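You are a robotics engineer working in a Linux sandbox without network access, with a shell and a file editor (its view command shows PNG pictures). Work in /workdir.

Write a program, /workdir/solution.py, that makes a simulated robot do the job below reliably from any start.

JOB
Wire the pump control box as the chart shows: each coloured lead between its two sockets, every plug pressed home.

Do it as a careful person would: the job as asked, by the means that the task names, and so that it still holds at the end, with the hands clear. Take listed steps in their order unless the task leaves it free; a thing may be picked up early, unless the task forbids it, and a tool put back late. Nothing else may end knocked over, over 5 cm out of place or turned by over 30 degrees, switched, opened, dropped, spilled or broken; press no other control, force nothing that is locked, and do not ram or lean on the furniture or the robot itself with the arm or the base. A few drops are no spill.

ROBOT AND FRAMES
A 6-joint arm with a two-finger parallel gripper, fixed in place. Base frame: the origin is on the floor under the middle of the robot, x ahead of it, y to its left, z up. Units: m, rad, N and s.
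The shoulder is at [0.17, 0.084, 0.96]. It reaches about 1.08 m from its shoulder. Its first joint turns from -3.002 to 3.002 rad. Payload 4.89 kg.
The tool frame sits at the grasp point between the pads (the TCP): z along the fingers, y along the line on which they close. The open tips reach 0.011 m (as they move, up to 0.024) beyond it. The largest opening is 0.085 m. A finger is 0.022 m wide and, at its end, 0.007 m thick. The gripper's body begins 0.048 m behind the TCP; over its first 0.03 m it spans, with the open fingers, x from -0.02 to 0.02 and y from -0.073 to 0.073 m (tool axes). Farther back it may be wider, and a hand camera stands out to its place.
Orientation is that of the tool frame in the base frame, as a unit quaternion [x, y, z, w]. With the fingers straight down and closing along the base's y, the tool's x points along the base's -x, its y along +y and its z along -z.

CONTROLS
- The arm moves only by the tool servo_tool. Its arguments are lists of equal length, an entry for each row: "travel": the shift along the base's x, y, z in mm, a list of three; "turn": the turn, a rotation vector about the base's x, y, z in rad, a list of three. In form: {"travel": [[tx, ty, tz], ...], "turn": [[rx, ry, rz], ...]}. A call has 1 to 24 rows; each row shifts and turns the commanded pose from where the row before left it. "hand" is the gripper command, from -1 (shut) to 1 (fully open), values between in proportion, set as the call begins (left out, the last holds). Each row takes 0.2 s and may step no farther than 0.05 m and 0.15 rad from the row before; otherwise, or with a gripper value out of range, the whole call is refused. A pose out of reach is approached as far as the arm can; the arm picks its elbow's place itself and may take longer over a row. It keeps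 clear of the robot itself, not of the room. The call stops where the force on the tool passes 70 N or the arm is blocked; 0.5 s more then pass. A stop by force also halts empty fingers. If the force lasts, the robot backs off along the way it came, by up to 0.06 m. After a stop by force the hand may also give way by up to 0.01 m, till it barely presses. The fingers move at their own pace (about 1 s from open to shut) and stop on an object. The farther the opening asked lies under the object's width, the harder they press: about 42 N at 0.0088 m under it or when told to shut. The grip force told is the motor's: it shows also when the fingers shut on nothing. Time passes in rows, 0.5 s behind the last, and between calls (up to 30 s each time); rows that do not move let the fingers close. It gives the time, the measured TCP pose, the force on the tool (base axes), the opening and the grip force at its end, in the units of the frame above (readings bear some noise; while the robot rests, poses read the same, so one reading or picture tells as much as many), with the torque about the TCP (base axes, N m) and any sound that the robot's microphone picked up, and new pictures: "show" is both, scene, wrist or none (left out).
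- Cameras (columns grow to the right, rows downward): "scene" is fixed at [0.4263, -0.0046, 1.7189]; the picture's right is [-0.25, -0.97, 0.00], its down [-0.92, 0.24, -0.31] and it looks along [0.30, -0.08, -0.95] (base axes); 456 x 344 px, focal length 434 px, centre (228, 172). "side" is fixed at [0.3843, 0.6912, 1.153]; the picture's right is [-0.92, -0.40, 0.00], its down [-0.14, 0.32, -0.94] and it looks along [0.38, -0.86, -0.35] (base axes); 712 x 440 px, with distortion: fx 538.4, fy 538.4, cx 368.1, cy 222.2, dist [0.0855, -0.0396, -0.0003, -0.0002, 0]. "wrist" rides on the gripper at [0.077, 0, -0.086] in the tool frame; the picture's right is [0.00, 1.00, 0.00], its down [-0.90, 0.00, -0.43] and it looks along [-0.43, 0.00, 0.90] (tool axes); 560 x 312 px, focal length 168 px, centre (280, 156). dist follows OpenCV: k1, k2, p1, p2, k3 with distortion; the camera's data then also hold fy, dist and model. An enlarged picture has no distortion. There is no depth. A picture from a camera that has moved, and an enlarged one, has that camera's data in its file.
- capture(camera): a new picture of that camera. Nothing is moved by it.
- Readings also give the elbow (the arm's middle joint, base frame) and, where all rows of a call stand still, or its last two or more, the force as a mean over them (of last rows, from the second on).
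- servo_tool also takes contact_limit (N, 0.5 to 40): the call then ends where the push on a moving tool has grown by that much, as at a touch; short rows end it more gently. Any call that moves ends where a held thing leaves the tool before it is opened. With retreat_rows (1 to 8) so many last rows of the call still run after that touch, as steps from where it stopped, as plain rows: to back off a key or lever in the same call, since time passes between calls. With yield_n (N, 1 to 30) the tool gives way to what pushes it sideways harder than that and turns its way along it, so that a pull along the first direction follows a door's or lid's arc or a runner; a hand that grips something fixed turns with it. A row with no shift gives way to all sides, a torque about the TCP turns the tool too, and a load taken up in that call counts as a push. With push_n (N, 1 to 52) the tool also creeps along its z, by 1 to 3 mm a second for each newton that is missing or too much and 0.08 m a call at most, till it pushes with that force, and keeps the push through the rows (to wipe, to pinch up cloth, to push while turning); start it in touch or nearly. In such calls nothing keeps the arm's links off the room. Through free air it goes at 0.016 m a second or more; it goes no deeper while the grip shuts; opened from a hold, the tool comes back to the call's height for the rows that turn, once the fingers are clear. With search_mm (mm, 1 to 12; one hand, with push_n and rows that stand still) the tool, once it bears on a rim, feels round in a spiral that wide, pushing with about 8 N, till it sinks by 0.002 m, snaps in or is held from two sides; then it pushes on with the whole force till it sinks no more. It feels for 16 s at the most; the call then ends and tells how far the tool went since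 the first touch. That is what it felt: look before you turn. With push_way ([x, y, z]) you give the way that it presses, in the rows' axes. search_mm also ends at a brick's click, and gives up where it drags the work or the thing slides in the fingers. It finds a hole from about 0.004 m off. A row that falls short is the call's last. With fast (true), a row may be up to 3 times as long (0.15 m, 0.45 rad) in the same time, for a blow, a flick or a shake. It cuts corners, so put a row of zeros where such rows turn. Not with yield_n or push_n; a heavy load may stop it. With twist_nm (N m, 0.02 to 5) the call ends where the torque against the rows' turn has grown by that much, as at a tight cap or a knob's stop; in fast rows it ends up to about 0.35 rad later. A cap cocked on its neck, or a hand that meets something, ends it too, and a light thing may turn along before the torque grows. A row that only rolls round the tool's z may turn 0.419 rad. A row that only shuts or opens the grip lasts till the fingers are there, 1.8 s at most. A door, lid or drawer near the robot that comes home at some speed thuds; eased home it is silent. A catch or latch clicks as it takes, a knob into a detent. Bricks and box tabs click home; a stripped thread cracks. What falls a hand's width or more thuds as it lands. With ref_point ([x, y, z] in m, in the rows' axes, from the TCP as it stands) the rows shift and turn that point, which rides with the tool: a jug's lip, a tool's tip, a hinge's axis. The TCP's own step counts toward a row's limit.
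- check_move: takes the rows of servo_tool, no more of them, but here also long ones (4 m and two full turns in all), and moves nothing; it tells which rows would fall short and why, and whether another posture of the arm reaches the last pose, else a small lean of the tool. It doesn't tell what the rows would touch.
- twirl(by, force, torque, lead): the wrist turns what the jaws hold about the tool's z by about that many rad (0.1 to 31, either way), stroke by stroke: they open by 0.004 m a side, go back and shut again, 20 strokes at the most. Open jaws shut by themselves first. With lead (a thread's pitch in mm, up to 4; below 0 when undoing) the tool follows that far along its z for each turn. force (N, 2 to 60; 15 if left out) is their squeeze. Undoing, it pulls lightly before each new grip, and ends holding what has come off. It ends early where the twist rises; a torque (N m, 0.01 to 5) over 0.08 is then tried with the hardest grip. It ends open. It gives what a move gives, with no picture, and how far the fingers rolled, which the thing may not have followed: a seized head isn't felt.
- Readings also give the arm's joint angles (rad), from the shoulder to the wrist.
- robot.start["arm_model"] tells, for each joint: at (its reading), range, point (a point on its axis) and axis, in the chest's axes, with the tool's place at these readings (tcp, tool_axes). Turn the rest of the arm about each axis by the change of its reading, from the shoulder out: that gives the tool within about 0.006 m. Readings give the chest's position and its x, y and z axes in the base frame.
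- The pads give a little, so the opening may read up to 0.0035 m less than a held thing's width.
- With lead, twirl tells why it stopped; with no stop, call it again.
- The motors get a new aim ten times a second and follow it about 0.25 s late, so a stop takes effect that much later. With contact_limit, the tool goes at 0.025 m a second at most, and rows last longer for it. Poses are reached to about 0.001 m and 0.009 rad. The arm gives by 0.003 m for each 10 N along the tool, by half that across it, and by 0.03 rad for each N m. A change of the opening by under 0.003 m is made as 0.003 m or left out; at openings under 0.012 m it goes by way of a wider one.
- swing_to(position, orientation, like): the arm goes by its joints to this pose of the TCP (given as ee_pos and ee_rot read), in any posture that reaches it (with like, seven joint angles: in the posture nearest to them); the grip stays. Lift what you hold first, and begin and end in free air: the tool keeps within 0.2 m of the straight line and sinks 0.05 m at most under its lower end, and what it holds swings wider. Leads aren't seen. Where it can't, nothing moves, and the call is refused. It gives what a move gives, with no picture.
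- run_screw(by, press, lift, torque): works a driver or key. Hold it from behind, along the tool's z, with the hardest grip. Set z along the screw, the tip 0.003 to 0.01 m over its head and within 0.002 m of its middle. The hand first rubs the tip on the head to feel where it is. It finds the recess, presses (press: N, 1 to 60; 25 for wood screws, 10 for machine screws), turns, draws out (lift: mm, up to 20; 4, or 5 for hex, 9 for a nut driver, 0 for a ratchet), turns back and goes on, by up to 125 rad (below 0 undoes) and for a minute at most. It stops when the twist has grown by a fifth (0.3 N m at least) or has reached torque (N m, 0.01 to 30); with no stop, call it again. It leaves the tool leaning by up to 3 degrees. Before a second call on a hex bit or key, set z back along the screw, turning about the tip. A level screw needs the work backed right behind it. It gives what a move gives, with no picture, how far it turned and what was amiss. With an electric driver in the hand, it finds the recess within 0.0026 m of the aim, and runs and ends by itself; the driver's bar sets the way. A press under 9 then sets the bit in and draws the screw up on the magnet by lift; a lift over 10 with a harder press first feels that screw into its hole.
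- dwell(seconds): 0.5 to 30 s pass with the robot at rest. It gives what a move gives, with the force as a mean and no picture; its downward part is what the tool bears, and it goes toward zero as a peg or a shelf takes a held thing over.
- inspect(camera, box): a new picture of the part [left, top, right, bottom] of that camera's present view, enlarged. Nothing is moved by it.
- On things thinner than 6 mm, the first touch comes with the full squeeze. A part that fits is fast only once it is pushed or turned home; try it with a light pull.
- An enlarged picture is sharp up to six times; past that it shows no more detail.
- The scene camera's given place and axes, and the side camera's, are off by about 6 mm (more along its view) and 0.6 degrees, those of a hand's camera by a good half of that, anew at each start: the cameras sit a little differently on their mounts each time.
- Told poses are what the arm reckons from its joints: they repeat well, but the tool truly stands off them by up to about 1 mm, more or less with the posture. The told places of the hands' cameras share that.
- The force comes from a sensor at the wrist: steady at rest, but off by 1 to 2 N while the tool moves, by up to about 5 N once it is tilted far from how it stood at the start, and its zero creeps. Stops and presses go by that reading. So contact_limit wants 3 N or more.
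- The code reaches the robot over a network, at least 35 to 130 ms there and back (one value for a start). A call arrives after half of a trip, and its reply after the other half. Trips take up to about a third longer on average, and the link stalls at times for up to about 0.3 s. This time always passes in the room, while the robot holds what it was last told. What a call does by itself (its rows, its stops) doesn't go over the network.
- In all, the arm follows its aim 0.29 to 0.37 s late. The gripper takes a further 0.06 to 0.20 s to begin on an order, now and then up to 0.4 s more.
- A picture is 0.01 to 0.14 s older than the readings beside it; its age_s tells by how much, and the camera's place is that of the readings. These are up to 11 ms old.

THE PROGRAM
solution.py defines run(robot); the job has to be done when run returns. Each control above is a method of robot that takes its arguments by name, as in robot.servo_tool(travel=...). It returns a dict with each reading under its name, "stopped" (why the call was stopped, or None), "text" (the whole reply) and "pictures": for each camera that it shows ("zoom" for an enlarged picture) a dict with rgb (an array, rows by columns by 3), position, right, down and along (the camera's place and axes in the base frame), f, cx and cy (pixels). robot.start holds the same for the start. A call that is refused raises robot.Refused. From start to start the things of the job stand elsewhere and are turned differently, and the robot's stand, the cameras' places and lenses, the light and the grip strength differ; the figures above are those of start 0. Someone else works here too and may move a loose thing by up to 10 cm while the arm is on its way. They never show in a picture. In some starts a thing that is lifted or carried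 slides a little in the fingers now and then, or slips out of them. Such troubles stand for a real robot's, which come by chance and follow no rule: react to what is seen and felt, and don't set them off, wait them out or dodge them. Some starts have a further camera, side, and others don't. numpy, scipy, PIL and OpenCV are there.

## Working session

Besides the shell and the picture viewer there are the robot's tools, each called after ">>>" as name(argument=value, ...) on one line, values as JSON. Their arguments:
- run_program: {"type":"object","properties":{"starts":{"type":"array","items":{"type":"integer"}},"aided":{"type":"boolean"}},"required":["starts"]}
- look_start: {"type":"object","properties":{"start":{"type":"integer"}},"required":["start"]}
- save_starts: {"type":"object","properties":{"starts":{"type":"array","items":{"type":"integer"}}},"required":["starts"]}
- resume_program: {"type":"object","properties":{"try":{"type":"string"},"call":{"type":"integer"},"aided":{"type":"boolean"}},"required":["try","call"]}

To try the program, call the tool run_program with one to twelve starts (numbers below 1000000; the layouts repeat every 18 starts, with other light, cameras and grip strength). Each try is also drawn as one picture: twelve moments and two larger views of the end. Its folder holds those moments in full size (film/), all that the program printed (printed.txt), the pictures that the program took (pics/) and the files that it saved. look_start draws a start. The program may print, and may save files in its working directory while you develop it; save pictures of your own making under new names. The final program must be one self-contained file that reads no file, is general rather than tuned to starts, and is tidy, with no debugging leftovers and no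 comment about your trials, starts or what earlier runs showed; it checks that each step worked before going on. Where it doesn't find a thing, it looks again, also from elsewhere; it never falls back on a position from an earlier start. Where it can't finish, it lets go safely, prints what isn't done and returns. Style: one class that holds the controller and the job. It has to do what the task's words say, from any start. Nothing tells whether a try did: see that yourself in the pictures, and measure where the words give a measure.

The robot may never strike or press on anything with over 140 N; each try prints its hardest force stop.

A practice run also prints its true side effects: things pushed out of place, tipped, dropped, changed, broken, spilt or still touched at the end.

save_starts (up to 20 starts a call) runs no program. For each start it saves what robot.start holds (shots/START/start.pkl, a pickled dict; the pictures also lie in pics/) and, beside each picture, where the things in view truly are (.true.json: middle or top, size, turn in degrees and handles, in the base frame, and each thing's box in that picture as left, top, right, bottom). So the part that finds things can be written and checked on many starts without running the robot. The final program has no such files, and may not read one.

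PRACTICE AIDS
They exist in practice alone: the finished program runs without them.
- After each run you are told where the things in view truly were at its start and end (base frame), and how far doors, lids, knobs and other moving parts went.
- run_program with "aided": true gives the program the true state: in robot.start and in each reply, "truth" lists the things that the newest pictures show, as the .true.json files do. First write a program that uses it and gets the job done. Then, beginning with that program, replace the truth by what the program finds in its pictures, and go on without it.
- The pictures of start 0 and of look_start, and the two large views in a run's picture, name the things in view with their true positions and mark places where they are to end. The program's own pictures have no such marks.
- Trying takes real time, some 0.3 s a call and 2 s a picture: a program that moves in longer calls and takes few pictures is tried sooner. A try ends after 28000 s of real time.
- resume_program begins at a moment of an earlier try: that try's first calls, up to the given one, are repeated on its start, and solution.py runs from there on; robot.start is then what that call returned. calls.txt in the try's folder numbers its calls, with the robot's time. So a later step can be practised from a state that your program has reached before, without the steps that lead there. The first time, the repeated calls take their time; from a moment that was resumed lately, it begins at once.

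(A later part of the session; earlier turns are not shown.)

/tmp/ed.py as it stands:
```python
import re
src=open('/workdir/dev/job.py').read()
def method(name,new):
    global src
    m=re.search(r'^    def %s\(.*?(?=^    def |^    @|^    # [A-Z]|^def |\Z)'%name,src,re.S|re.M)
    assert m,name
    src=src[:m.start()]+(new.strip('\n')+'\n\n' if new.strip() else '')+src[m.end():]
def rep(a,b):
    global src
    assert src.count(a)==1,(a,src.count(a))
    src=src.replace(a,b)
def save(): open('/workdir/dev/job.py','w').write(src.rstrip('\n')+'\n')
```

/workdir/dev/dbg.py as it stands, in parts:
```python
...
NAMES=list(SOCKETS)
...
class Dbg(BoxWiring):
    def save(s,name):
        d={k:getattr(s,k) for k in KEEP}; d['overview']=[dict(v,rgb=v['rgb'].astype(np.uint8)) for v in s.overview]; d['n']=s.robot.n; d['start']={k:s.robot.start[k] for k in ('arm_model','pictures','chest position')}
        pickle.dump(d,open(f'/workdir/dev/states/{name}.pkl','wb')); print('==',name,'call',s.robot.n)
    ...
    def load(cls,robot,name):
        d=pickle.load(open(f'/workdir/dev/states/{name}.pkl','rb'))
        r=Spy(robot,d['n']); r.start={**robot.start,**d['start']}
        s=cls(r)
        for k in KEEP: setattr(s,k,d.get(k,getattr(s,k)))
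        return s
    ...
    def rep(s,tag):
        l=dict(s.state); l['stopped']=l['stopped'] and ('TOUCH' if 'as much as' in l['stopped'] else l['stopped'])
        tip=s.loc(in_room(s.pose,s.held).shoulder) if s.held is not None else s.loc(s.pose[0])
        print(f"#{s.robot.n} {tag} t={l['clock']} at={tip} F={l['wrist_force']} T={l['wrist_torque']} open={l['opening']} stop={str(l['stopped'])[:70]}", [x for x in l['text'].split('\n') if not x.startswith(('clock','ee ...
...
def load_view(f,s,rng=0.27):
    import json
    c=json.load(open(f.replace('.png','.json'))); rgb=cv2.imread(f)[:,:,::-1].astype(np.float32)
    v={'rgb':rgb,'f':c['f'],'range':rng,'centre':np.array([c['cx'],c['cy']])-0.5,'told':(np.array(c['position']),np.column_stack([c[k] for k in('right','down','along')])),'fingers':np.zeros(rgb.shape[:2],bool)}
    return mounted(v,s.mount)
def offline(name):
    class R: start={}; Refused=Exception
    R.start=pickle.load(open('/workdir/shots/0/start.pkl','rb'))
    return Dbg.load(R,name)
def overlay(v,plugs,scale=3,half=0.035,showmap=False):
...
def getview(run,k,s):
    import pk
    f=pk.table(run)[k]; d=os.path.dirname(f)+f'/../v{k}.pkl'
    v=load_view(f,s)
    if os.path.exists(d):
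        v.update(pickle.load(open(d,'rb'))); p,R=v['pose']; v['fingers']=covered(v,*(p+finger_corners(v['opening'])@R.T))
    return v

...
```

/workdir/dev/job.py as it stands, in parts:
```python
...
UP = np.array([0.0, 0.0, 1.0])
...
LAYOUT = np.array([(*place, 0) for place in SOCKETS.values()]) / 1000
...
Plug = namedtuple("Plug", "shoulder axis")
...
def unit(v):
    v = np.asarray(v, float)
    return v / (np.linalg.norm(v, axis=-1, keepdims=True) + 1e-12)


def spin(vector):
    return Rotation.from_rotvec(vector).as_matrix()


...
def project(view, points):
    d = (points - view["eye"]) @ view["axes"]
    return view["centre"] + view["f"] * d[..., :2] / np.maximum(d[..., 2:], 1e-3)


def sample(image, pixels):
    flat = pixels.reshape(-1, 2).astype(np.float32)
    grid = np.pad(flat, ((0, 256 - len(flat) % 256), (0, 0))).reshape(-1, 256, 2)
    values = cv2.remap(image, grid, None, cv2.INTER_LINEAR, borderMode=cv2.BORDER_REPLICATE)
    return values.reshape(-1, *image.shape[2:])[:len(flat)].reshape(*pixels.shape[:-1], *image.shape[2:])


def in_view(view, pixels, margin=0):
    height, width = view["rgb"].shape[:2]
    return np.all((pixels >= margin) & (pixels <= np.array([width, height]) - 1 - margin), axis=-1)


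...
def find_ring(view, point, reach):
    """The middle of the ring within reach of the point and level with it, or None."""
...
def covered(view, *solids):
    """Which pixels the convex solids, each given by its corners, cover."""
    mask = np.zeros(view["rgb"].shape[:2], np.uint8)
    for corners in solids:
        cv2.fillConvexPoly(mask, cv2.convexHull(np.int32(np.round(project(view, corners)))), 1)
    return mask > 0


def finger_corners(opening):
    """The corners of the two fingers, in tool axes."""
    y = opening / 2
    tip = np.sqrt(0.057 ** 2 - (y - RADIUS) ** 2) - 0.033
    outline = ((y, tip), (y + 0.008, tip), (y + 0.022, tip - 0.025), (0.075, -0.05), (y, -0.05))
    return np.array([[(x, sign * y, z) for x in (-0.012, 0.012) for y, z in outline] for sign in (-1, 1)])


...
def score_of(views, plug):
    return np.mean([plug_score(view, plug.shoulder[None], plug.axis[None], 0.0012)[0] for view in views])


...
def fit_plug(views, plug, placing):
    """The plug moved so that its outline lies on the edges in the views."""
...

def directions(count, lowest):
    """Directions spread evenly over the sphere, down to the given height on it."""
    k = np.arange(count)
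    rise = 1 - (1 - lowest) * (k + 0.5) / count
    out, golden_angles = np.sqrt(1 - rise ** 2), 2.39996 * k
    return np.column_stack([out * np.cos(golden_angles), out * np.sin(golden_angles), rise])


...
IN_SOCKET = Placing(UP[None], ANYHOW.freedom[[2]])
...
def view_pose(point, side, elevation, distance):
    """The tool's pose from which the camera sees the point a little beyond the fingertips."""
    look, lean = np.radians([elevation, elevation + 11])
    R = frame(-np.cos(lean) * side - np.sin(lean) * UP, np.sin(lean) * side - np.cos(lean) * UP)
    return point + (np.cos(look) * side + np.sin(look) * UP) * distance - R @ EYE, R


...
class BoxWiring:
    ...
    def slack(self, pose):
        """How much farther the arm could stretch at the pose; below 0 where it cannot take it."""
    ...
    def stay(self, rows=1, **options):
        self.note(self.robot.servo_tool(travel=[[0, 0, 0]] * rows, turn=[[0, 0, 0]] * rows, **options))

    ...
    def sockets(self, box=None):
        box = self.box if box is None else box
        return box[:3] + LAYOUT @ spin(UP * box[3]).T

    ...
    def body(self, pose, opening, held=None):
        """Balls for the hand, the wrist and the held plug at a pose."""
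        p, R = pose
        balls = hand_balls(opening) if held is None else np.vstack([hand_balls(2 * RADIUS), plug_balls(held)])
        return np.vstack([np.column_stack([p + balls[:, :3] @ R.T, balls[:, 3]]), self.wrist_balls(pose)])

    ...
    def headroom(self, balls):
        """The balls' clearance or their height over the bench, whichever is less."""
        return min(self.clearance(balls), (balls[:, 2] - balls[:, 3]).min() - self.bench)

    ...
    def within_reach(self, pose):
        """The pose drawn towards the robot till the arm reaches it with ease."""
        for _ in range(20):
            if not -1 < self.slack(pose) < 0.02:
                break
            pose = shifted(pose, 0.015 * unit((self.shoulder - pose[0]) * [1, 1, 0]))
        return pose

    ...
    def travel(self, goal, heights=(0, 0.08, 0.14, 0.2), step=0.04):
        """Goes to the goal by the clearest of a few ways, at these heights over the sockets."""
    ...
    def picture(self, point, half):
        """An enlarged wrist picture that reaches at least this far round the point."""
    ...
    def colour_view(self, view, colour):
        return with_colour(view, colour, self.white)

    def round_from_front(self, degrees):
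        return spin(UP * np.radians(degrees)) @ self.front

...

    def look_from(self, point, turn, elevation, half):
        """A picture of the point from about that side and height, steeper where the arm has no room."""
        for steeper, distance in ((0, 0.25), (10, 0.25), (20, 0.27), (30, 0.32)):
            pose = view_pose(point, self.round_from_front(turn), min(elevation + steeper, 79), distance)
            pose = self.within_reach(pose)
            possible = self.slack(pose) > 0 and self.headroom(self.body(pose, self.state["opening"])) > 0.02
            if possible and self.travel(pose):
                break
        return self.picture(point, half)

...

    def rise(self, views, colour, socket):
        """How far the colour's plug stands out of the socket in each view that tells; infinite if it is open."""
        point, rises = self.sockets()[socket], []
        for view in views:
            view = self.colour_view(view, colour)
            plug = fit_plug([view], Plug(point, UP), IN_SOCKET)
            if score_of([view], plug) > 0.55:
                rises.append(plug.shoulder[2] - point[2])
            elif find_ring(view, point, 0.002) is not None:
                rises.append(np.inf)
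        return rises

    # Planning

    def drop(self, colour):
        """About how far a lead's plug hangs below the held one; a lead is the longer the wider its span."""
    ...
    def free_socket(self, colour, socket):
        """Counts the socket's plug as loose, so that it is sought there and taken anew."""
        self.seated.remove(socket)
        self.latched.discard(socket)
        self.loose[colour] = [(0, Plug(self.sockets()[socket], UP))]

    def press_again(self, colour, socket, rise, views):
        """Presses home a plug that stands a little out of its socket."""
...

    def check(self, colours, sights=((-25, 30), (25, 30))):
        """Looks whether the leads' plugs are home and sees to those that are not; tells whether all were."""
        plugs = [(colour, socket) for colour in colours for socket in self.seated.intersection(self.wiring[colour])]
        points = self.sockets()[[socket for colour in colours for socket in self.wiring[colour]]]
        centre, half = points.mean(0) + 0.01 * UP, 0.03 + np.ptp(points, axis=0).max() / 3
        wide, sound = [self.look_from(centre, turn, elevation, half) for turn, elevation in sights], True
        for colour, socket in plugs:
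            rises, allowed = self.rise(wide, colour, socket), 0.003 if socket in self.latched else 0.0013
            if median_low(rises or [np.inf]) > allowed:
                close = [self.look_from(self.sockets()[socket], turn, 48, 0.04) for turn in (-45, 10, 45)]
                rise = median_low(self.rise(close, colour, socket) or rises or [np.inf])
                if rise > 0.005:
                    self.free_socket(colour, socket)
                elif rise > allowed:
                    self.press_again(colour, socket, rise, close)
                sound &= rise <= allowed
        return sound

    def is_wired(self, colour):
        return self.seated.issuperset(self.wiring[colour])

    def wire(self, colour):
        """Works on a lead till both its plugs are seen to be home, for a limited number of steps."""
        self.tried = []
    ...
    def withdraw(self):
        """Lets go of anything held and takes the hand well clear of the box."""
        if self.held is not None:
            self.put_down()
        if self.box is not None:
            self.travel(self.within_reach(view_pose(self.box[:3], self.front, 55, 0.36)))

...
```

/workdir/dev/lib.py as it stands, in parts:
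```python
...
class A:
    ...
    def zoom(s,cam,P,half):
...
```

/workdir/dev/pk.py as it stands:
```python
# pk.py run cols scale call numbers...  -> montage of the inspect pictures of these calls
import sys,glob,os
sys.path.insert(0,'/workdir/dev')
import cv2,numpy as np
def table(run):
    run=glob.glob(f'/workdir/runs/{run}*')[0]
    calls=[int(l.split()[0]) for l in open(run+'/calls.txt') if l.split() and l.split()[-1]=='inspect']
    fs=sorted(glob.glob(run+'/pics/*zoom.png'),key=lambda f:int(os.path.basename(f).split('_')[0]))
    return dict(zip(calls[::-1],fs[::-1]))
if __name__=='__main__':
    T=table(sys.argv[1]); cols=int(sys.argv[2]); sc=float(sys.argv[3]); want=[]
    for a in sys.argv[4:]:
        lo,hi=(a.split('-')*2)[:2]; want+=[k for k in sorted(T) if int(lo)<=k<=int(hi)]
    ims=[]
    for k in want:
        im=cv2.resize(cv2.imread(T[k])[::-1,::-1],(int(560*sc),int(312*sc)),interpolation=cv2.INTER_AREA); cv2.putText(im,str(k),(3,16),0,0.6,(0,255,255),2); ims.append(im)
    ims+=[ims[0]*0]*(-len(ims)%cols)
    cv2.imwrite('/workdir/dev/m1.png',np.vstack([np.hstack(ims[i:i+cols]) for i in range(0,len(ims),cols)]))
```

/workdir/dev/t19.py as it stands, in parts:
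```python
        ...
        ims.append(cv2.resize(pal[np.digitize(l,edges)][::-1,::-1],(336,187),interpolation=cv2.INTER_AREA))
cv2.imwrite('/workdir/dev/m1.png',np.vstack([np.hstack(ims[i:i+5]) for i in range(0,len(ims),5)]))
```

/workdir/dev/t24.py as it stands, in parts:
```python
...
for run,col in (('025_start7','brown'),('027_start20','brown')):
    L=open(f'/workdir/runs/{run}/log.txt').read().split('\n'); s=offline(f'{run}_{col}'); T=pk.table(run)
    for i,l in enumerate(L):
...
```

```bash
cd /workdir; grep inspect runs/037_start49/calls.txt | tail -15 | tr '\n' ';'; ls runs/037_start49/pics | tail -16 | tr '\n' ' '; cat > /tmp/m.py <<'E'
import cv2,glob,numpy as np,os
fs=sorted(glob.glob('/workdir/runs/037_start49/pics/*zoom.png'),key=lambda f:int(os.path.basename(f).split('_')[0]))
print(len(fs))
ims=[]
for f in fs[-14:]:
    im=cv2.imread(f)[::-1,::-1]; h,w=im.shape[:2]
    im=cv2.resize(im[h//2-80:h//2+40,w//2-60:w//2+60],None,fx=2,fy=2,interpolation=cv2.INTER_CUBIC).copy(); cv2.putText(im,os.path.basename(f)[:4],(3,16),0,0.6,(0,255,255),2); ims.append(im)
cv2.imwrite('/workdir/dev/m1.png',np.vstack([np.hstack(ims[:7]),np.hstack(ims[7:])]))
E
python3 /tmp/m.py
```

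```text
839 1556.4 s inspect;844 1564.3 s inspect;846 1566.7 s inspect;848 1568.6 s inspect;851 1571.6 s inspect;864 1592.2 s inspect;866 1594.5 s inspect;868 1596.5 s inspect;871 1600.2 s inspect;873 1602.7 s inspect;875 1604.6 s inspect;878 1607.6 s inspect;890 1627.2 s inspect;892 1629.5 s inspect;894 1631.5 s inspect;936_zoom.json 936_zoom.png 938_zoom.json 938_zoom.png 939_wrist.json 939_wrist.png 941_zoom.json 941_zoom.png 953_zoom.json 953_zoom.png 955_zoom.json 955_zoom.png 957_zoom.json 957_zoom.png 958_wrist.json 958_wrist.png 14
```

View /workdir/dev/m1.png

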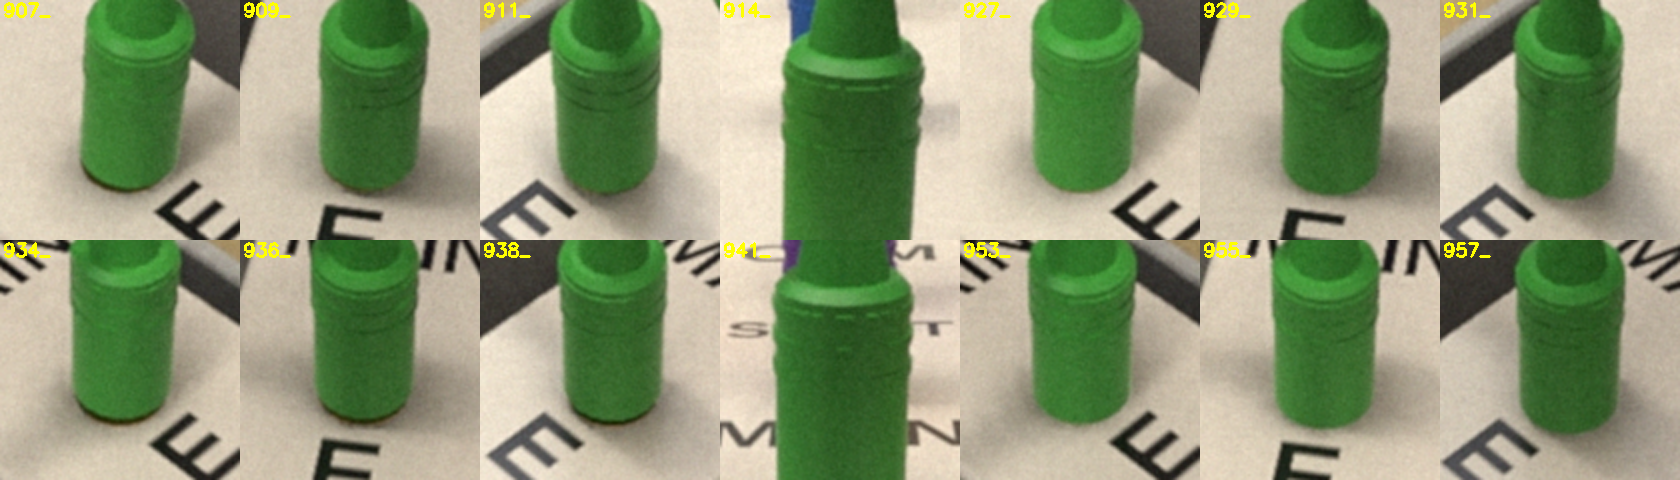

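```bash
cd /workdir; cat > /tmp/gap.py <<'E'
import sys; sys.path.insert(0,'/workdir/dev')
from dbg import *
import pk,glob,collections
def dip(view, point):
    way = unit((view["eye"] - point) * [1, 1, 0])
    rim = point + 0.0062 * spin(np.outer(np.radians(np.arange(-40, 41, 10)), UP)) @ way
    level = sample(view["rgb"], project(view, rim[:, None] + np.arange(-0.0015, 0.005, 0.00025)[:, None] * UP)).max(-1)
    level = np.median(level / level[:, -6:].mean(1, keepdims=True), 0)
    return level.min()
D=collections.defaultdict(list)
for d in sorted(glob.glob('/workdir/runs/035_start*'))+sorted(glob.glob('/workdir/runs/034_start*'))+sorted(glob.glob('/workdir/runs/032_start*')):
    run=os.path.basename(d); s=offline(run+'_check'); n=s.robot.n
    for k in sorted(pk.table(run)):
        if k<=n: continue
        v=getview(run,k,s)
        for c,pair in s.wiring.items():
            cv=None
            for so in pair:
                p=s.sockets()[so]
                if not in_view(v,project(v,p),12): continue
                cv=cv or s.colour_view(v,c)
                plug=fit_plug([cv],Plug(p,UP),IN_SOCKET)
                if score_of([cv],plug)<0.55: continue
                close=v['f']/v['range']>2800
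                x=dip(v,p); tag='GAP' if run=='035_start49' and c=='green' else 'flush'
                D[(tag,c,close)].append(x)
                if x<0.7 and tag=='flush' and c!='black': print(run,k,c,NAMES[so],round(x,2),round((plug.shoulder[2]-p[2])*1000,1),round(v['f']/v['range']))
for k in sorted(D): print(k,len(D[k]),np.percentile(D[k],[0,5,50,100]).round(2), np.round(D[k],2) if k[0]=='GAP' else '')
E
python3 /tmp/gap.py
```

```text
035_start31 582 blue mains N 0.59 3.3 1451
035_start31 584 blue mains N 0.69 6.3 1446
035_start36 362 blue mains N 0.67 1.5 1444
035_start36 364 blue mains N 0.68 8.2 1452
035_start38 487 blue mains N 0.63 6.0 1452
035_start40 376 purple motor MAIN 0.69 -0.0 1443
034_start10 384 blue mains N 0.59 0.2 1449
034_start10 386 blue mains N 0.63 7.3 1448
034_start10 386 purple motor MAIN 0.69 0.3 1448
034_start13 603 blue mains N 0.69 0.8 1448
032_start11 801 red overload IN 0.58 0.3 3889
032_start3 601 red switch OUT 0.61 0.4 3874
032_start6 652 blue mains N 0.67 8.2 1450
('GAP', 'green', np.False_) 4 [0.78 0.78 0.84 0.9 ] [0.89 0.9  0.79 0.78]
('flush', 'black', np.False_) 43 [0.79 0.8  0.9  0.99] 
('flush', 'black', np.True_) 69 [0.87 0.92 0.97 0.99] 
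('flush', 'blue', np.False_) 84 [0.59 0.67 0.83 0.98] 
('flush', 'blue', np.True_) 8 [0.81 0.81 0.92 1.  ] 
('flush', 'brown', np.False_) 73 [0.76 0.8  0.9  0.98] 
('flush', 'brown', np.True_) 48 [0.8  0.87 0.96 1.  ] 
('flush', 'green', np.False_) 56 [0.78 0.81 0.87 0.95] 
('flush', 'green', np.True_) 2 [0.96 0.96 0.97 0.98] 
('flush', 'orange', np.False_) 60 [0.82 0.83 0.89 0.95] 
('flush', 'orange', np.True_) 46 [0.75 0.78 0.91 0.99] 
('flush', 'purple', np.False_) 89 [0.69 0.74 0.85 0.98] 
('flush', 'purple', np.True_) 33 [0.83 0.87 0.94 1.  ] 
('flush', 'red', np.False_) 53 [0.78 0.82 0.88 0.94] 
('flush', 'red', np.True_) 76 [0.58 0.83 0.93 0.99] 
```

```bash
cd /workdir; cat > /tmp/gap2.py <<'E'
exec(open('/tmp/gap.py').read().split('D=coll')[0])
s=offline('035_start49_check')
for run in ('036_start49','037_start49'):
    d=f'/workdir/runs/{run}'
    vs=sorted(glob.glob(d+'/v*.pkl'),key=lambda f:int(os.path.basename(f)[1:-4])); fs=sorted(glob.glob(d+'/pics/*zoom.png'),key=lambda f:int(os.path.basename(f).split('_')[0]))[-len(vs):]
    for pv,f in zip(vs,fs):
        v=load_view(f,s); v.update(pickle.load(open(pv,'rb'))); p,R=v['pose']; v['fingers']=covered(v,*(p+finger_corners(v['opening'])@R.T))
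        out=[]
        for c,pair in s.wiring.items():
            for so in pair:
                p=s.sockets()[so]
                if not in_view(v,project(v,p),12): continue
                cv=s.colour_view(v,c); plug=fit_plug([cv],Plug(p,UP),IN_SOCKET)
                if score_of([cv],plug)>0.55: out.append(f'{NAMES[so]} {dip(v,p):.2f} r{(plug.shoulder[2]-p[2])*1000:.1f}')
        print(os.path.basename(f),round(v['f']/v['range']),out)
s=offline('032_start11_check'); 
ims=[]
for run,k,so in (('032_start11',801,'overload IN'),('032_start3',601,'switch OUT')):
    s=offline(run+'_check'); v=getview(run,k,s); ims.append(overlay(v,[Plug(s.sockets()[NAMES.index(so)],UP)],half=0.025)[::-1,::-1])
cv2.imwrite('/workdir/dev/m1.png',np.hstack(ims))
E
python3 /tmp/gap2.py
```

```text
913_zoom.png 4171 ['mains L 0.91 r0.4', 'mains N 0.89 r0.3', 'capacitor A 0.86 r0.3']
915_zoom.png 4184 ['mains L 0.91 r0.1', 'mains E 0.55 r0.4', 'mains N 0.89 r0.0']
917_zoom.png 4167 ['mains E 0.89 r0.5']
920_zoom.png 4175 ['motor START 0.92 r0.9', 'motor E 0.36 r1.5', 'motor MAIN 0.92 r0.7', 'motor COM 0.88 r1.0']
922_zoom.png 4210 ['capacitor C 0.91 r0.2', 'motor E 0.43 r1.3', 'motor MAIN 0.93 r0.0']
924_zoom.png 4165 ['motor E 0.56 r1.1']
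907_zoom.png 3878 ['mains E 0.60 r-0.1', 'mains N 0.89 r-0.3']
909_zoom.png 3878 ['mains E 0.85 r0.6']
911_zoom.png 3938 ['mains E 0.84 r-0.1', 'mains N 0.91 r-0.1']
914_zoom.png 5181 ['mains E 0.42 r0.3']
927_zoom.png 3919 ['mains E 0.97 r0.7', 'mains N 0.92 r0.2']
929_zoom.png 3885 ['mains E 0.99 r-0.8']
931_zoom.png 3864 ['mains E 0.99 r-0.5', 'mains N 0.90 r-0.3']
934_zoom.png 3922 ['motor E 0.41 r1.0', 'motor MAIN 0.94 r0.3']
936_zoom.png 3883 ['motor E 0.54 r1.0']
938_zoom.png 3869 ['motor E 0.54 r1.2', 'motor MAIN 0.95 r0.4']
941_zoom.png 5205 ['motor E 0.31 r1.6']
953_zoom.png 3869 ['motor E 0.97 r0.5', 'motor MAIN 0.91 r0.2']
955_zoom.png 3901 ['motor E 0.97 r0.7']
957_zoom.png 3899 ['motor E 0.99 r1.0', 'motor MAIN 0.95 r0.5']
```

View /workdir/dev/m1.png

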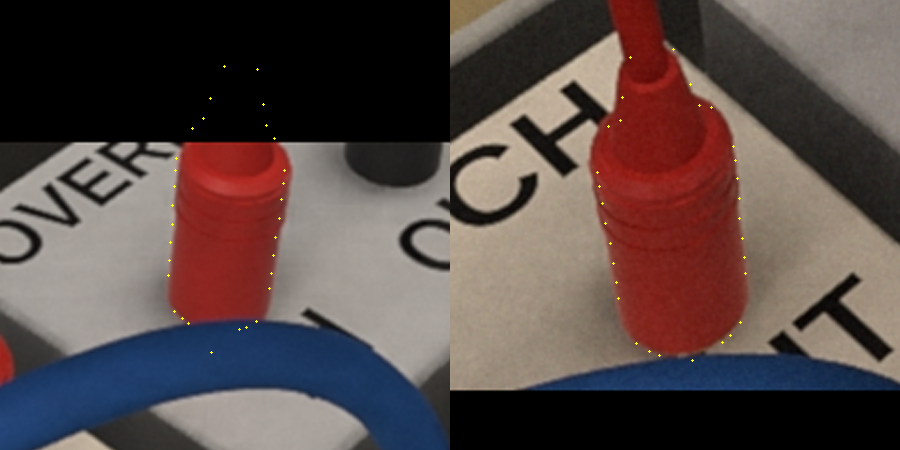

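```bash
cd /workdir; cat > /tmp/e1.py <<'E'
exec(open('/tmp/ed.py').read())
rep('''def directions(count, lowest):''','''def shows_gap(view, socket):
    """Whether a dark line shows between the socket's top and the shoulder of the plug in it."""
    towards = unit((view["eye"] - socket) * [1, 1, 0])
    rim = socket + 0.0062 * spin(np.outer(np.radians(np.arange(-40, 41, 10)), UP)) @ towards
    upwards = rim[:, None] + np.arange(-0.0015, 0.005, 0.00025)[:, None] * UP
    light = sample(view["rgb"], project(view, upwards)).max(-1) + 1
    light = np.median(light / light[:, -6:].mean(1, keepdims=True), 0)
    return light.min() < 0.68 * min(1, light[0])


def directions(count, lowest):''')
method('look_from','''
    def face(self, point, turn, elevation):
        """Aims the camera at the point from about that side and height, steeper where the arm has no room."""
        for steeper, distance in ((0, 0.25), (10, 0.25), (20, 0.27), (30, 0.32)):
            pose = view_pose(point, self.round_from_front(turn), min(elevation + steeper, 79), distance)
            pose = self.within_reach(pose)
            possible = self.slack(pose) > 0 and self.headroom(self.body(pose, self.state["opening"])) > 0.02
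            if possible and self.travel(pose):
                return

    def look_from(self, point, turn, elevation, half):
        self.face(point, turn, elevation)
        return self.picture(point, half)
''')
method('rise','''
    def rise(self, views, colour, socket):
        """In each view that tells, how far the colour's plug stands out: 0 if home, infinite if the socket is open."""
        point, rises = self.sockets()[socket], []
        allowed = 0.003 if socket in self.latched else 0.0013
        for view in views:
            view = self.colour_view(view, colour)
            plug = fit_plug([view], Plug(point, UP), IN_SOCKET)
            if score_of([view], plug) > 0.55:
                rise = plug.shoulder[2] - point[2]
                rises.append(max(rise, 0.001) if rise > allowed or shows_gap(view, point) else 0)
            elif find_ring(view, point, 0.002) is not None:
                rises.append(np.inf)
        return rises
''')
method('check','''
    def check(self, colours, sights=((-25, 30), (25, 30))):
        """Looks whether the leads' plugs are home and sees to those that are not; tells whether all were."""
        points = self.sockets() + 0.01 * UP
        centre = points[[socket for colour in colours for socket in self.wiring[colour]]].mean(0)
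        views = {(colour, socket): [] for colour in colours for socket in self.wiring[colour] if socket in self.seated}
        for turn, elevation in sights:
            self.face(centre, turn, elevation)
            for colour, socket in views:
                views[colour, socket].append(self.picture(points[socket], 0.04))
        sound = True
        for colour, socket in views:
            rises = self.rise(views[colour, socket], colour, socket) or [np.inf]
            if median_low(rises) > 0:
                close = [self.look_from(self.sockets()[socket], turn, 48, 0.04) for turn in (-45, 10, 45)]
                rise = median_low(self.rise(close, colour, socket) or rises)
                if rise > 0.005:
                    self.free_socket(colour, socket)
                elif rise > 0:
                    self.press_again(colour, socket, rise, close)
                sound &= rise == 0
        return sound
''')
save()
E
python3 /tmp/e1.py; awk 'length>120' dev/job.py
cat > solution.py <<'E'
import sys; sys.path.insert(0,'/workdir/dev')
from dbg import *
def run(robot):
    s=Dbg.load(robot,'035_start49_check'); s.stay()
    order = sorted(s.wiring, key=lambda colour: -LAYOUT[list(s.wiring[colour]), 0].sum())
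    s.name='x'
    for i in range(2):
        if s.check(order, ((30, 40), (0, 50), (-30, 40))): break
    s.withdraw()
E
```

```text
(no output)
```

>>> resume_program(try="035_start49", call=840)

```text
start 49: the program ran to its end; ended at 1627 s after 116 calls; force stops 0; side effects: none; picture: runs/039_start49/film.png
truly, at the start (base frame, m): brown lead middle [0.915, 0.28, 0.743]; brown plug middle [0.949, 0.226, 0.746], turned 12.0 degrees; brown plug middle [0.908, 0.217, 0.746], turned 12.0 degrees; red lead middle [0.776, 0.289, 0.743]; red plug middle [0.824, 0.248, 0.746], turned 30.0 degrees; red plug middle [0.788, 0.226, 0.746], turned 30.0 degrees; blue lead middle [0.723, 0.295, 0.745]; blue plug middle [0.726, 0.226, 0.747], turned -19.0 degrees; blue plug middle [0.687, 0.243, 0.746], turned -12.0 degrees; green lead middle [0.723, 0.25, 0.742]; green plug middle [0.743, 0.159, 0.746], turned 1.0 degrees; green plug middle [0.702, 0.156, 0.746], turned -2.0 degrees; black lead middle [0.924, -0.25, 0.743]; black plug middle [0.912, -0.187, 0.746], turned 30.0 degrees; black plug middle [0.876, -0.208, 0.746], turned 30.0 degrees; orange lead middle [0.754, -0.338, 0.743]
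truly, at the end (base frame, m): brown lead middle [0.827, 0.07, 0.854]; brown plug middle [0.823, 0.042, 0.794], turned -142.0 degrees; brown plug middle [0.821, 0.096, 0.794], turned -156.0 degrees; red lead middle [0.828, -0.02, 0.854]; red plug middle [0.823, -0.044, 0.794], turned -139.0 degrees; red plug middle [0.823, 0.004, 0.794], turned -157.0 degrees; blue lead middle [0.752, 0.062, 0.853]; blue plug middle [0.743, 0.026, 0.794], turned 84.0 degrees; blue plug middle [0.765, 0.096, 0.794], turned 175.0 degrees; green lead middle [0.7, -0.023, 0.848]; green plug middle [0.708, 0.095, 0.795], turned 107.0 degrees; green plug middle [0.702, -0.136, 0.794], turned 147.0 degrees; black lead middle [0.83, -0.108, 0.854]; black plug middle [0.823, -0.082, 0.794], turned 26.0 degrees; black plug middle [0.828, -0.136, 0.794], turned 37.0 degrees; orange lead middle [0.775, -0.092, 0.854]
== x_check call 798
#849 AGAIN green motor E
#854  take True [ -68. -116.    1.] 35 0 5.6 0.0129
#855  touch 8  1592.6 [ -67.9 -116.2   -0.6] 7.7 []
#856  press 22  1595.0 [ -67.  -116.2   -2.4] 22.4 []
#857  press 30  1597.3 [ -66.9 -116.3   -2.3] 28.6 []
#861 CHECK False bla:0.0 bla:0.0 red:0.0/0.0/0.0 red:0.0/0.0/0.0 bro:4.7/0.0/0.0 bro:0.0/0.0/0.0 ora:0.0/0.0/0.0 ora:0.0/0.0/0.0 blu:0.0/0.0/0.0 blu:0.0/0.0/0.0 pur:0.0/0.0/0.0 pur:0.0/0.0/0.0 gre:1.0/0.0/0.0 gre:0.0/1.0/1.0 gre:1.3/1.1/1.0
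== x_check call 861
#912 CHECK True bla:0.0 bla:0.0 red:0.0/0.0/0.0 red:0.0/0.0/0.0 bro:3.2/0.0/0.0 bro:0.0/0.0/0.0 ora:0.0/0.0/0.0 ora:0.0/0.0/0.0 blu:0.0/0.0/0.0 blu:0.0/0.0/0.0 pur:0.0/0.0/0.0 pur:0.0/0.0/0.0 gre:1.0/0.0/6.5 gre:0.0/0.0 gre:0.0/0.0/0.0
```

```bash
cd /workdir; cp dev/job.py dev/job_v7.py; cp dev/job.py solution.py; python3 -m pyflakes solution.py 2>&1 | head; python3 -c "import ast;ast.parse(open('solution.py').read())"
```

```text
python3.13: No module named pyflakes
```

>>> run_program(starts=[100,101,102,103,104,105,106,107,108])

```text
start 100: the program ran to its end; ended at 845 s after 575 calls; force stops 0; side effects: none; picture: runs/040_start100/film.png
truly, at the start (base frame, m): brown lead middle [0.811, 0.316, 0.743]; brown plug middle [0.79, 0.255, 0.746], turned -38.0 degrees; brown plug middle [0.757, 0.281, 0.746], turned -38.0 degrees; red lead middle [0.667, 0.397, 0.743]; red plug middle [0.708, 0.349, 0.746], turned 21.0 degrees; red plug middle [0.669, 0.334, 0.746], turned 21.0 degrees; blue lead middle [0.616, 0.411, 0.743]; blue plug middle [0.624, 0.345, 0.746], turned -11.0 degrees; blue plug middle [0.583, 0.353, 0.746], turned -11.0 degrees; green lead middle [0.43, 0.271, 0.742]; green plug middle [0.505, 0.212, 0.746], turned 39.0 degrees; green plug middle [0.473, 0.186, 0.746], turned 39.0 degrees; black lead middle [0.803, -0.201, 0.743]; black plug middle [0.81, -0.138, 0.746], turned 13.0 degrees; black plug middle [0.769, -0.147, 0.746], turned 13.0 degrees; orange lead middle [0.656, -0.196, 0.743]
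truly, at the end (base frame, m): brown lead middle [0.728, 0.169, 0.854]; brown plug middle [0.724, 0.142, 0.794], turned -157.0 degrees; brown plug middle [0.721, 0.196, 0.794], turned -157.0 degrees; red lead middle [0.729, 0.08, 0.854]; red plug middle [0.723, 0.056, 0.794], turned -136.0 degrees; red plug middle [0.723, 0.104, 0.794], turned -157.0 degrees; blue lead middle [0.661, 0.158, 0.855]; blue plug middle [0.643, 0.126, 0.794], turned 168.0 degrees; blue plug middle [0.666, 0.196, 0.794], turned 166.0 degrees; green lead middle [0.625, 0.077, 0.833]; green plug middle [0.602, -0.036, 0.794], turned -67.0 degrees; green plug middle [0.609, 0.196, 0.794], turned 113.0 degrees; black lead middle [0.733, -0.009, 0.854]; black plug middle [0.723, 0.018, 0.794], turned 23.0 degrees; black plug middle [0.729, -0.036, 0.794], turned 37.0 degrees; orange lead middle [0.673, 0.006, 0.856]
Not done: a plug is not quite home.

start 101: the program ran to its end; ended at 689 s after 449 calls; force stops 0; side effects: none; picture: runs/040_start101/film.png
truly, at the start (base frame, m): brown lead middle [0.801, 0.404, 0.743]; brown plug middle [0.801, 0.34, 0.746], turned -19.0 degrees; brown plug middle [0.761, 0.354, 0.746], turned -19.0 degrees; red lead middle [0.7, 0.336, 0.743]; red plug middle [0.715, 0.274, 0.746], turned -6.0 degrees; red plug middle [0.673, 0.278, 0.746], turned -6.0 degrees; blue lead middle [0.6, 0.359, 0.743]; blue plug middle [0.62, 0.297, 0.746], turned -1.0 degrees; blue plug middle [0.578, 0.297, 0.746], turned -1.0 degrees; green lead middle [0.508, 0.286, 0.742]; green plug middle [0.51, 0.19, 0.746], turned -11.0 degrees; green plug middle [0.468, 0.199, 0.746], turned -11.0 degrees; black lead middle [0.802, -0.132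, 0.743]; black plug middle [0.788, -0.07, 0.746], turned 32.0 degrees; black plug middle [0.752, -0.092, 0.746], turned 33.0 degrees; orange lead middle [0.639, -0.187, 0.743]
truly, at the end (base frame, m): brown lead middle [0.726, 0.169, 0.854]; brown plug middle [0.723, 0.142, 0.794], turned -157.0 degrees; brown plug middle [0.721, 0.196, 0.794], turned -158.0 degrees; red lead middle [0.729, 0.081, 0.854]; red plug middle [0.723, 0.056, 0.794], turned -138.0 degrees; red plug middle [0.724, 0.104, 0.794], turned -157.0 degrees; blue lead middle [0.661, 0.158, 0.855]; blue plug middle [0.643, 0.126, 0.794], turned 178.0 degrees; blue plug middle [0.665, 0.196, 0.794], turned 158.0 degrees; green lead middle [0.622, 0.08, 0.832]; green plug middle [0.602, -0.036, 0.794], turned -6.0 degrees; green plug middle [0.609, 0.196, 0.794], turned 113.0 degrees; black lead middle [0.729, -0.008, 0.854]; black plug middle [0.723, 0.018, 0.794], turned 35.0 degrees; black plug middle [0.728, -0.036, 0.794], turned 37.0 degrees; orange lead middle [0.677, 0.01, 0.853]
All leads are wired as the chart shows.

start 102: the program ran to its end; ended at 811 s after 482 calls; force stops 0; side effects: none; picture: runs/040_start102/film.png
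truly, at the start (base frame, m): brown lead middle [0.812, 0.338, 0.743]; brown plug middle [0.814, 0.274, 0.746], turned -18.0 degrees; brown plug middle [0.774, 0.287, 0.746], turned -18.0 degrees; red lead middle [0.701, 0.347, 0.743]; red plug middle [0.713, 0.284, 0.746], turned -9.0 degrees; red plug middle [0.672, 0.29, 0.746], turned -8.0 degrees; blue lead middle [0.537, 0.205, 0.743]; blue plug middle [0.526, 0.14, 0.746], turned -28.0 degrees; blue plug middle [0.49, 0.159, 0.746], turned -27.0 degrees; green lead middle [0.473, 0.393, 0.742]; green plug middle [0.545, 0.33, 0.746], turned 36.0 degrees; green plug middle [0.511, 0.305, 0.746], turned 36.0 degrees; black lead middle [0.776, -0.277, 0.743]; black plug middle [0.772, -0.214, 0.746], turned 23.0 degrees; black plug middle [0.733, -0.23, 0.746], turned 23.0 degrees; orange lead middle [0.684, -0.229, 0.743]
truly, at the end (base frame, m): brown lead middle [0.728, 0.119, 0.854]; brown plug middle [0.723, 0.092, 0.794], turned -153.0 degrees; brown plug middle [0.721, 0.146, 0.794], turned -157.0 degrees; red lead middle [0.728, 0.03, 0.854]; red plug middle [0.723, 0.006, 0.794], turned -140.0 degrees; red plug middle [0.724, 0.054, 0.794], turned -157.0 degrees; blue lead middle [0.661, 0.109, 0.855]; blue plug middle [0.643, 0.076, 0.794], turned 179.0 degrees; blue plug middle [0.666, 0.146, 0.794], turned 173.0 degrees; green lead middle [0.624, 0.027, 0.848]; green plug middle [0.609, 0.146, 0.794], turned 113.0 degrees; green plug middle [0.602, -0.086, 0.794], turned 132.0 degrees; black lead middle [0.731, -0.059, 0.854]; black plug middle [0.723, -0.032, 0.794], turned 22.0 degrees; black plug middle [0.728, -0.086, 0.794], turned 20.0 degrees; orange lead middle [0.672, -0.043, 0.856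]
All leads are wired as the chart shows.

start 103: the program ran to its end; ended at 994 s after 586 calls; force stops 0; side effects: none; picture: runs/040_start103/film.png
truly, at the start (base frame, m): brown lead middle [0.916, 0.28, 0.743]; brown plug middle [0.949, 0.225, 0.746], turned 12.0 degrees; brown plug middle [0.908, 0.216, 0.746], turned 12.0 degrees; red lead middle [0.776, 0.289, 0.743]; red plug middle [0.824, 0.248, 0.746], turned 30.0 degrees; red plug middle [0.789, 0.226, 0.746], turned 30.0 degrees; blue lead middle [0.723, 0.295, 0.745]; blue plug middle [0.726, 0.226, 0.747], turned -19.0 degrees; blue plug middle [0.687, 0.243, 0.746], turned -12.0 degrees; green lead middle [0.724, 0.25, 0.742]; green plug middle [0.743, 0.158, 0.746], turned 1.0 degrees; green plug middle [0.702, 0.156, 0.746], turned -2.0 degrees; black lead middle [0.924, -0.25, 0.743]; black plug middle [0.912, -0.187, 0.746], turned 30.0 degrees; black plug middle [0.876, -0.208, 0.746], turned 30.0 degrees; orange lead middle [0.754, -0.338, 0.743]
truly, at the end (base frame, m): brown lead middle [0.829, 0.068, 0.854]; brown plug middle [0.823, 0.042, 0.794], turned -161.0 degrees; brown plug middle [0.822, 0.095, 0.794], turned -172.0 degrees; red lead middle [0.828, -0.02, 0.854]; red plug middle [0.823, -0.044, 0.794], turned -142.0 degrees; red plug middle [0.823, 0.004, 0.794], turned -157.0 degrees; blue lead middle [0.762, 0.059, 0.854]; blue plug middle [0.743, 0.026, 0.794], turned -162.0 degrees; blue plug middle [0.765, 0.095, 0.794], turned 170.0 degrees; green lead middle [0.72, -0.015, 0.828]; green plug middle [0.702, -0.136, 0.794], turned 38.0 degrees; green plug middle [0.709, 0.096, 0.794], turned -163.0 degrees; black lead middle [0.831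, -0.109, 0.854]; black plug middle [0.823, -0.083, 0.794], turned 23.0 degrees; black plug middle [0.828, -0.136, 0.794], turned 37.0 degrees; orange lead middle [0.775, -0.093, 0.854]
All leads are wired as the chart shows.

start 104: the program ran to its end; ended at 896 s after 538 calls; force stops 0; side effects: none; picture: runs/040_start104/film.png
truly, at the start (base frame, m): brown lead middle [1.004, 0.281, 0.743]; brown plug middle [1.019, 0.219, 0.746], turned -6.0 degrees; brown plug middle [0.977, 0.223, 0.746], turned -6.0 degrees; red lead middle [0.808, 0.318, 0.743]; red plug middle [0.817, 0.255, 0.746], turned -12.0 degrees; red plug middle [0.775, 0.264, 0.746], turned -12.0 degrees; blue lead middle [0.602, 0.195, 0.743]; blue plug middle [0.605, 0.13, 0.746], turned -16.0 degrees; blue plug middle [0.564, 0.141, 0.746], turned -16.0 degrees; green lead middle [0.729, 0.299, 0.742]; green plug middle [0.728, 0.204, 0.746], turned -14.0 degrees; green plug middle [0.687, 0.213, 0.746], turned -14.0 degrees; black lead middle [0.893, -0.216, 0.743]; black plug middle [0.878, -0.154, 0.746], turned 33.0 degrees; black plug middle [0.843, -0.177, 0.746], turned 33.0 degrees; orange lead middle [0.746, -0.215, 0.743]
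truly, at the end (base frame, m): brown lead middle [0.82, 0.118, 0.854]; brown plug middle [0.821, 0.146, 0.794], turned 23.0 degrees; brown plug middle [0.823, 0.092, 0.794], turned 25.0 degrees; red lead middle [0.83, 0.03, 0.854]; red plug middle [0.823, 0.006, 0.794], turned -133.0 degrees; red plug middle [0.824, 0.054, 0.794], turned -156.0 degrees; blue lead middle [0.759, 0.109, 0.855]; blue plug middle [0.743, 0.076, 0.794], turned -178.0 degrees; blue plug middle [0.765, 0.146, 0.794], turned 173.0 degrees; green lead middle [0.726, 0.028, 0.832]; green plug middle [0.702, -0.086, 0.794], turned -78.0 degrees; green plug middle [0.709, 0.146, 0.794], turned 113.0 degrees; black lead middle [0.825, -0.059, 0.853]; black plug middle [0.823, -0.032, 0.794], turned 100.0 degrees; black plug middle [0.828, -0.086, 0.794], turned 52.0 degrees; orange lead middle [0.773, -0.043, 0.855]
All leads are wired as the chart shows.

start 105: the program ran to its end; ended at 685 s after 424 calls; force stops 0; side effects: none; picture: runs/040_start105/film.png
truly, at the start (base frame, m): brown lead middle [0.834, 0.211, 0.743]; brown plug middle [0.835, 0.147, 0.746], turned -18.0 degrees; brown plug middle [0.795, 0.16, 0.746], turned -18.0 degrees; red lead middle [0.674, 0.207, 0.743]; red plug middle [0.712, 0.155, 0.746], turned 17.0 degrees; red plug middle [0.672, 0.143, 0.746], turned 17.0 degrees; blue lead middle [0.493, 0.101, 0.743]; blue plug middle [0.526, 0.044, 0.746], turned 12.0 degrees; blue plug middle [0.485, 0.035, 0.746], turned 12.0 degrees; green lead middle [0.446, 0.235, 0.742]; green plug middle [0.506, 0.158, 0.746], turned 26.0 degrees; green plug middle [0.465, 0.143, 0.746], turned 28.0 degrees; black lead middle [0.763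, -0.352, 0.743]; black plug middle [0.77, -0.289, 0.746], turned 13.0 degrees; black plug middle [0.729, -0.298, 0.746], turned 12.0 degrees; orange lead middle [0.644, -0.357, 0.743]
truly, at the end (base frame, m): brown lead middle [0.727, 0.019, 0.854]; brown plug middle [0.723, -0.008, 0.794], turned -146.0 degrees; brown plug middle [0.721, 0.046, 0.794], turned -157.0 degrees; red lead middle [0.727, -0.069, 0.854]; red plug middle [0.723, -0.094, 0.794], turned -133.0 degrees; red plug middle [0.723, -0.046, 0.794], turned -157.0 degrees; blue lead middle [0.66, 0.009, 0.855]; blue plug middle [0.643, -0.024, 0.794], turned -174.0 degrees; blue plug middle [0.665, 0.046, 0.794], turned 173.0 degrees; green lead middle [0.624, -0.073, 0.846]; green plug middle [0.609, 0.046, 0.794], turned 113.0 degrees; green plug middle [0.602, -0.187, 0.794], turned 152.0 degrees; black lead middle [0.732, -0.159, 0.854]; black plug middle [0.723, -0.132, 0.794], turned 28.0 degrees; black plug middle [0.728, -0.186, 0.794], turned 37.0 degrees; orange lead middle [0.672, -0.143, 0.855]
All leads are wired as the chart shows.

start 106: the program ran to its end; ended at 723 s after 506 calls; force stops 0; side effects: none; picture: runs/040_start106/film.png
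truly, at the start (base frame, m): brown lead middle [0.798, 0.286, 0.743]; brown plug middle [0.833, 0.233, 0.746], turned 14.0 degrees; brown plug middle [0.793, 0.223, 0.746], turned 14.0 degrees; red lead middle [0.693, 0.351, 0.743]; red plug middle [0.723, 0.295, 0.746], turned 10.0 degrees; red plug middle [0.682, 0.288, 0.746], turned 10.0 degrees; blue lead middle [0.503, 0.2, 0.743]; blue plug middle [0.519, 0.136, 0.746], turned -4.0 degrees; blue plug middle [0.477, 0.139, 0.746], turned -4.0 degrees; green lead middle [0.591, 0.311, 0.742]; green plug middle [0.602, 0.216, 0.746], turned -6.0 degrees; green plug middle [0.56, 0.221, 0.746], turned -6.0 degrees; black lead middle [0.76, -0.234, 0.743]; black plug middle [0.795, -0.181, 0.746], turned -14.0 degrees; black plug middle [0.754, -0.171, 0.746], turned -14.0 degrees; orange lead middle [0.638, -0.262, 0.743]
truly, at the end (base frame, m): brown lead middle [0.728, 0.118, 0.854]; brown plug middle [0.723, 0.092, 0.794], turned -162.0 degrees; brown plug middle [0.722, 0.146, 0.794], turned -173.0 degrees; red lead middle [0.727, 0.031, 0.854]; red plug middle [0.723, 0.006, 0.794], turned -131.0 degrees; red plug middle [0.723, 0.054, 0.794], turned -158.0 degrees; blue lead middle [0.661, 0.109, 0.855]; blue plug middle [0.643, 0.076, 0.794], turned -163.0 degrees; blue plug middle [0.666, 0.146, 0.794], turned 169.0 degrees; green lead middle [0.621, 0.03, 0.827]; green plug middle [0.602, -0.086, 0.794], turned -4.0 degrees; green plug middle [0.609, 0.146, 0.794], turned 113.0 degrees; black lead middle [0.73, -0.059, 0.854]; black plug middle [0.723, -0.032, 0.794], turned 26.0 degrees; black plug middle [0.728, -0.086, 0.794], turned 37.0 degrees; orange lead middle [0.674, -0.043, 0.855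]
All leads are wired as the chart shows.

start 107: the program ran to its end; ended at 710 s after 439 calls; force stops 0; side effects: none; picture: runs/040_start107/film.png
truly, at the start (base frame, m): brown lead middle [0.41, 0.817, 0.743]; brown plug middle [0.47, 0.794, 0.746], turned 50.0 degrees; brown plug middle [0.442, 0.761, 0.746], turned 50.0 degrees; red lead middle [0.347, 0.781, 0.743]; red plug middle [0.398, 0.743, 0.746], turned 34.0 degrees; red plug middle [0.363, 0.719, 0.746], turned 34.0 degrees; blue lead middle [0.348, 0.683, 0.743]; blue plug middle [0.409, 0.66, 0.746], turned 51.0 degrees; blue plug middle [0.383, 0.627, 0.746], turned 51.0 degrees; green lead middle [0.271, 0.678, 0.742]; green plug middle [0.315, 0.594, 0.746], turned 15.0 degrees; green plug middle [0.274, 0.583, 0.746], turned 15.0 degrees; black lead middle [0.835, 0.351, 0.743]; black plug middle [0.799, 0.404, 0.746], turned 53.0 degrees; black plug middle [0.774, 0.37, 0.746], turned 53.0 degrees; orange lead middle [0.62, 0.265, 0.743]
truly, at the end (base frame, m): brown lead middle [0.536, 0.634, 0.854]; brown plug middle [0.553, 0.612, 0.794], turned -100.0 degrees; brown plug middle [0.513, 0.648, 0.794], turned -112.0 degrees; red lead middle [0.6, 0.572, 0.854]; red plug middle [0.613, 0.551, 0.794], turned -90.0 degrees; red plug middle [0.579, 0.585, 0.794], turned -112.0 degrees; blue lead middle [0.496, 0.579, 0.855]; blue plug middle [0.507, 0.544, 0.794], turned -155.0 degrees; blue plug middle [0.473, 0.609, 0.794], turned -157.0 degrees; green lead middle [0.528, 0.493, 0.836]; green plug middle [0.593, 0.4, 0.794], turned -59.0 degrees; green plug middle [0.434, 0.569, 0.794], turned 158.0 degrees; black lead middle [0.665, 0.511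, 0.854]; black plug middle [0.64, 0.525, 0.794], turned 69.0 degrees; black plug middle [0.682, 0.489, 0.794], turned 81.0 degrees; orange lead middle [0.613, 0.48, 0.856]
All leads are wired as the chart shows.

start 108: the program ran to its end; ended at 1166 s after 792 calls; force stops 0; side effects: none; picture: runs/040_start108/film.png
truly, at the start (base frame, m): brown lead middle [0.817, 0.165, 0.743]; brown plug middle [0.842, 0.107, 0.746], turned 4.0 degrees; brown plug middle [0.8, 0.104, 0.746], turned 4.0 degrees; red lead middle [0.722, 0.175, 0.743]; red plug middle [0.756, 0.122, 0.746], turned 16.0 degrees; red plug middle [0.715, 0.11, 0.746], turned 16.0 degrees; blue lead middle [0.69, 0.261, 0.743]; blue plug middle [0.695, 0.196, 0.746], turned -14.0 degrees; blue plug middle [0.654, 0.206, 0.746], turned -14.0 degrees; green lead middle [0.593, 0.188, 0.742]; green plug middle [0.58, 0.094, 0.746], turned -20.0 degrees; green plug middle [0.541, 0.109, 0.746], turned -20.0 degrees; black lead middle [0.826, -0.346, 0.743]; black plug middle [0.865, -0.295, 0.746], turned -17.0 degrees; black plug middle [0.824, -0.282, 0.746], turned -17.0 degrees; orange lead middle [0.71, -0.372, 0.743]
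truly, at the end (base frame, m): brown lead middle [0.777, 0.018, 0.854]; brown plug middle [0.773, -0.008, 0.794], turned -167.0 degrees; brown plug middle [0.771, 0.046, 0.794], turned -172.0 degrees; red lead middle [0.789, -0.07, 0.85]; red plug middle [0.774, -0.047, 0.794], turned -22.0 degrees; red plug middle [0.773, -0.095, 0.794], turned -50.0 degrees; blue lead middle [0.71, 0.009, 0.855]; blue plug middle [0.693, -0.024, 0.794], turned -157.0 degrees; blue plug middle [0.716, 0.046, 0.794], turned -156.0 degrees; green lead middle [0.67, -0.07, 0.827]; green plug middle [0.652, -0.186, 0.794], turned 0.0 degrees; green plug middle [0.659, 0.046, 0.794], turned 112.0 degrees; black lead middle [0.78, -0.159, 0.853]; black plug middle [0.773, -0.132, 0.794], turned 32.0 degrees; black plug middle [0.778, -0.186, 0.794], turned 37.0 degrees; orange lead middle [0.723, -0.146, 0.856]
Not done: a plug is not quite home.
```

```bash
cd /workdir; for s in 100 108; do echo $s; grep -c . runs/040_start$s/calls.txt; tail -45 runs/040_start$s/calls.txt | awk '{printf "%s%s ",$1,substr($4,1,1)}'; echo; done; cat > /tmp/m.py <<'E'
import cv2,glob,numpy as np,os,sys
rows=[]
for run in sys.argv[2:]:
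    n=int(sys.argv[1])
    fs=sorted(glob.glob(f'/workdir/runs/{run}/pics/*zoom.png'),key=lambda f:int(os.path.basename(f).split('_')[0]))
    ims=[]
    for f in fs[-n:]:
        im=cv2.imread(f)[::-1,::-1]; h,w=im.shape[:2]
        im=cv2.resize(im[h//2-80:h//2+60,w//2-60:w//2+60],None,fx=2,fy=2,interpolation=cv2.INTER_CUBIC).copy(); cv2.putText(im,os.path.basename(f)[:4],(3,16),0,0.6,(0,255,255),2); ims.append(im)
    rows.append(np.hstack(ims))
cv2.imwrite('/workdir/dev/m1.png',np.vstack(rows))
E
python3 /tmp/m.py 7 040_start100 040_start108
```

```text
100
575
531i 532i 533i 534i 535i 536i 537i 538i 539i 540i 541i 542s 543i 544i 545i 546i 547i 548i 549i 550i 551i 552i 553i 554i 555i 556i 557s 558i 559s 560i 561s 562i 563s 564i 565s 566s 567s 568s 569s 570s 571s 572s 573s 574s 575s 
108
792
748i 749i 750s 751i 752i 753i 754i 755i 756i 757i 758i 759i 760i 761i 762i 763i 764i 765s 766i 767i 768i 769i 770i 771i 772i 773i 774i 775i 776i 777i 778i 779i 780s 781i 782s 783i 784s 785i 786s 787i 788s 789i 790s 791i 792s 
```

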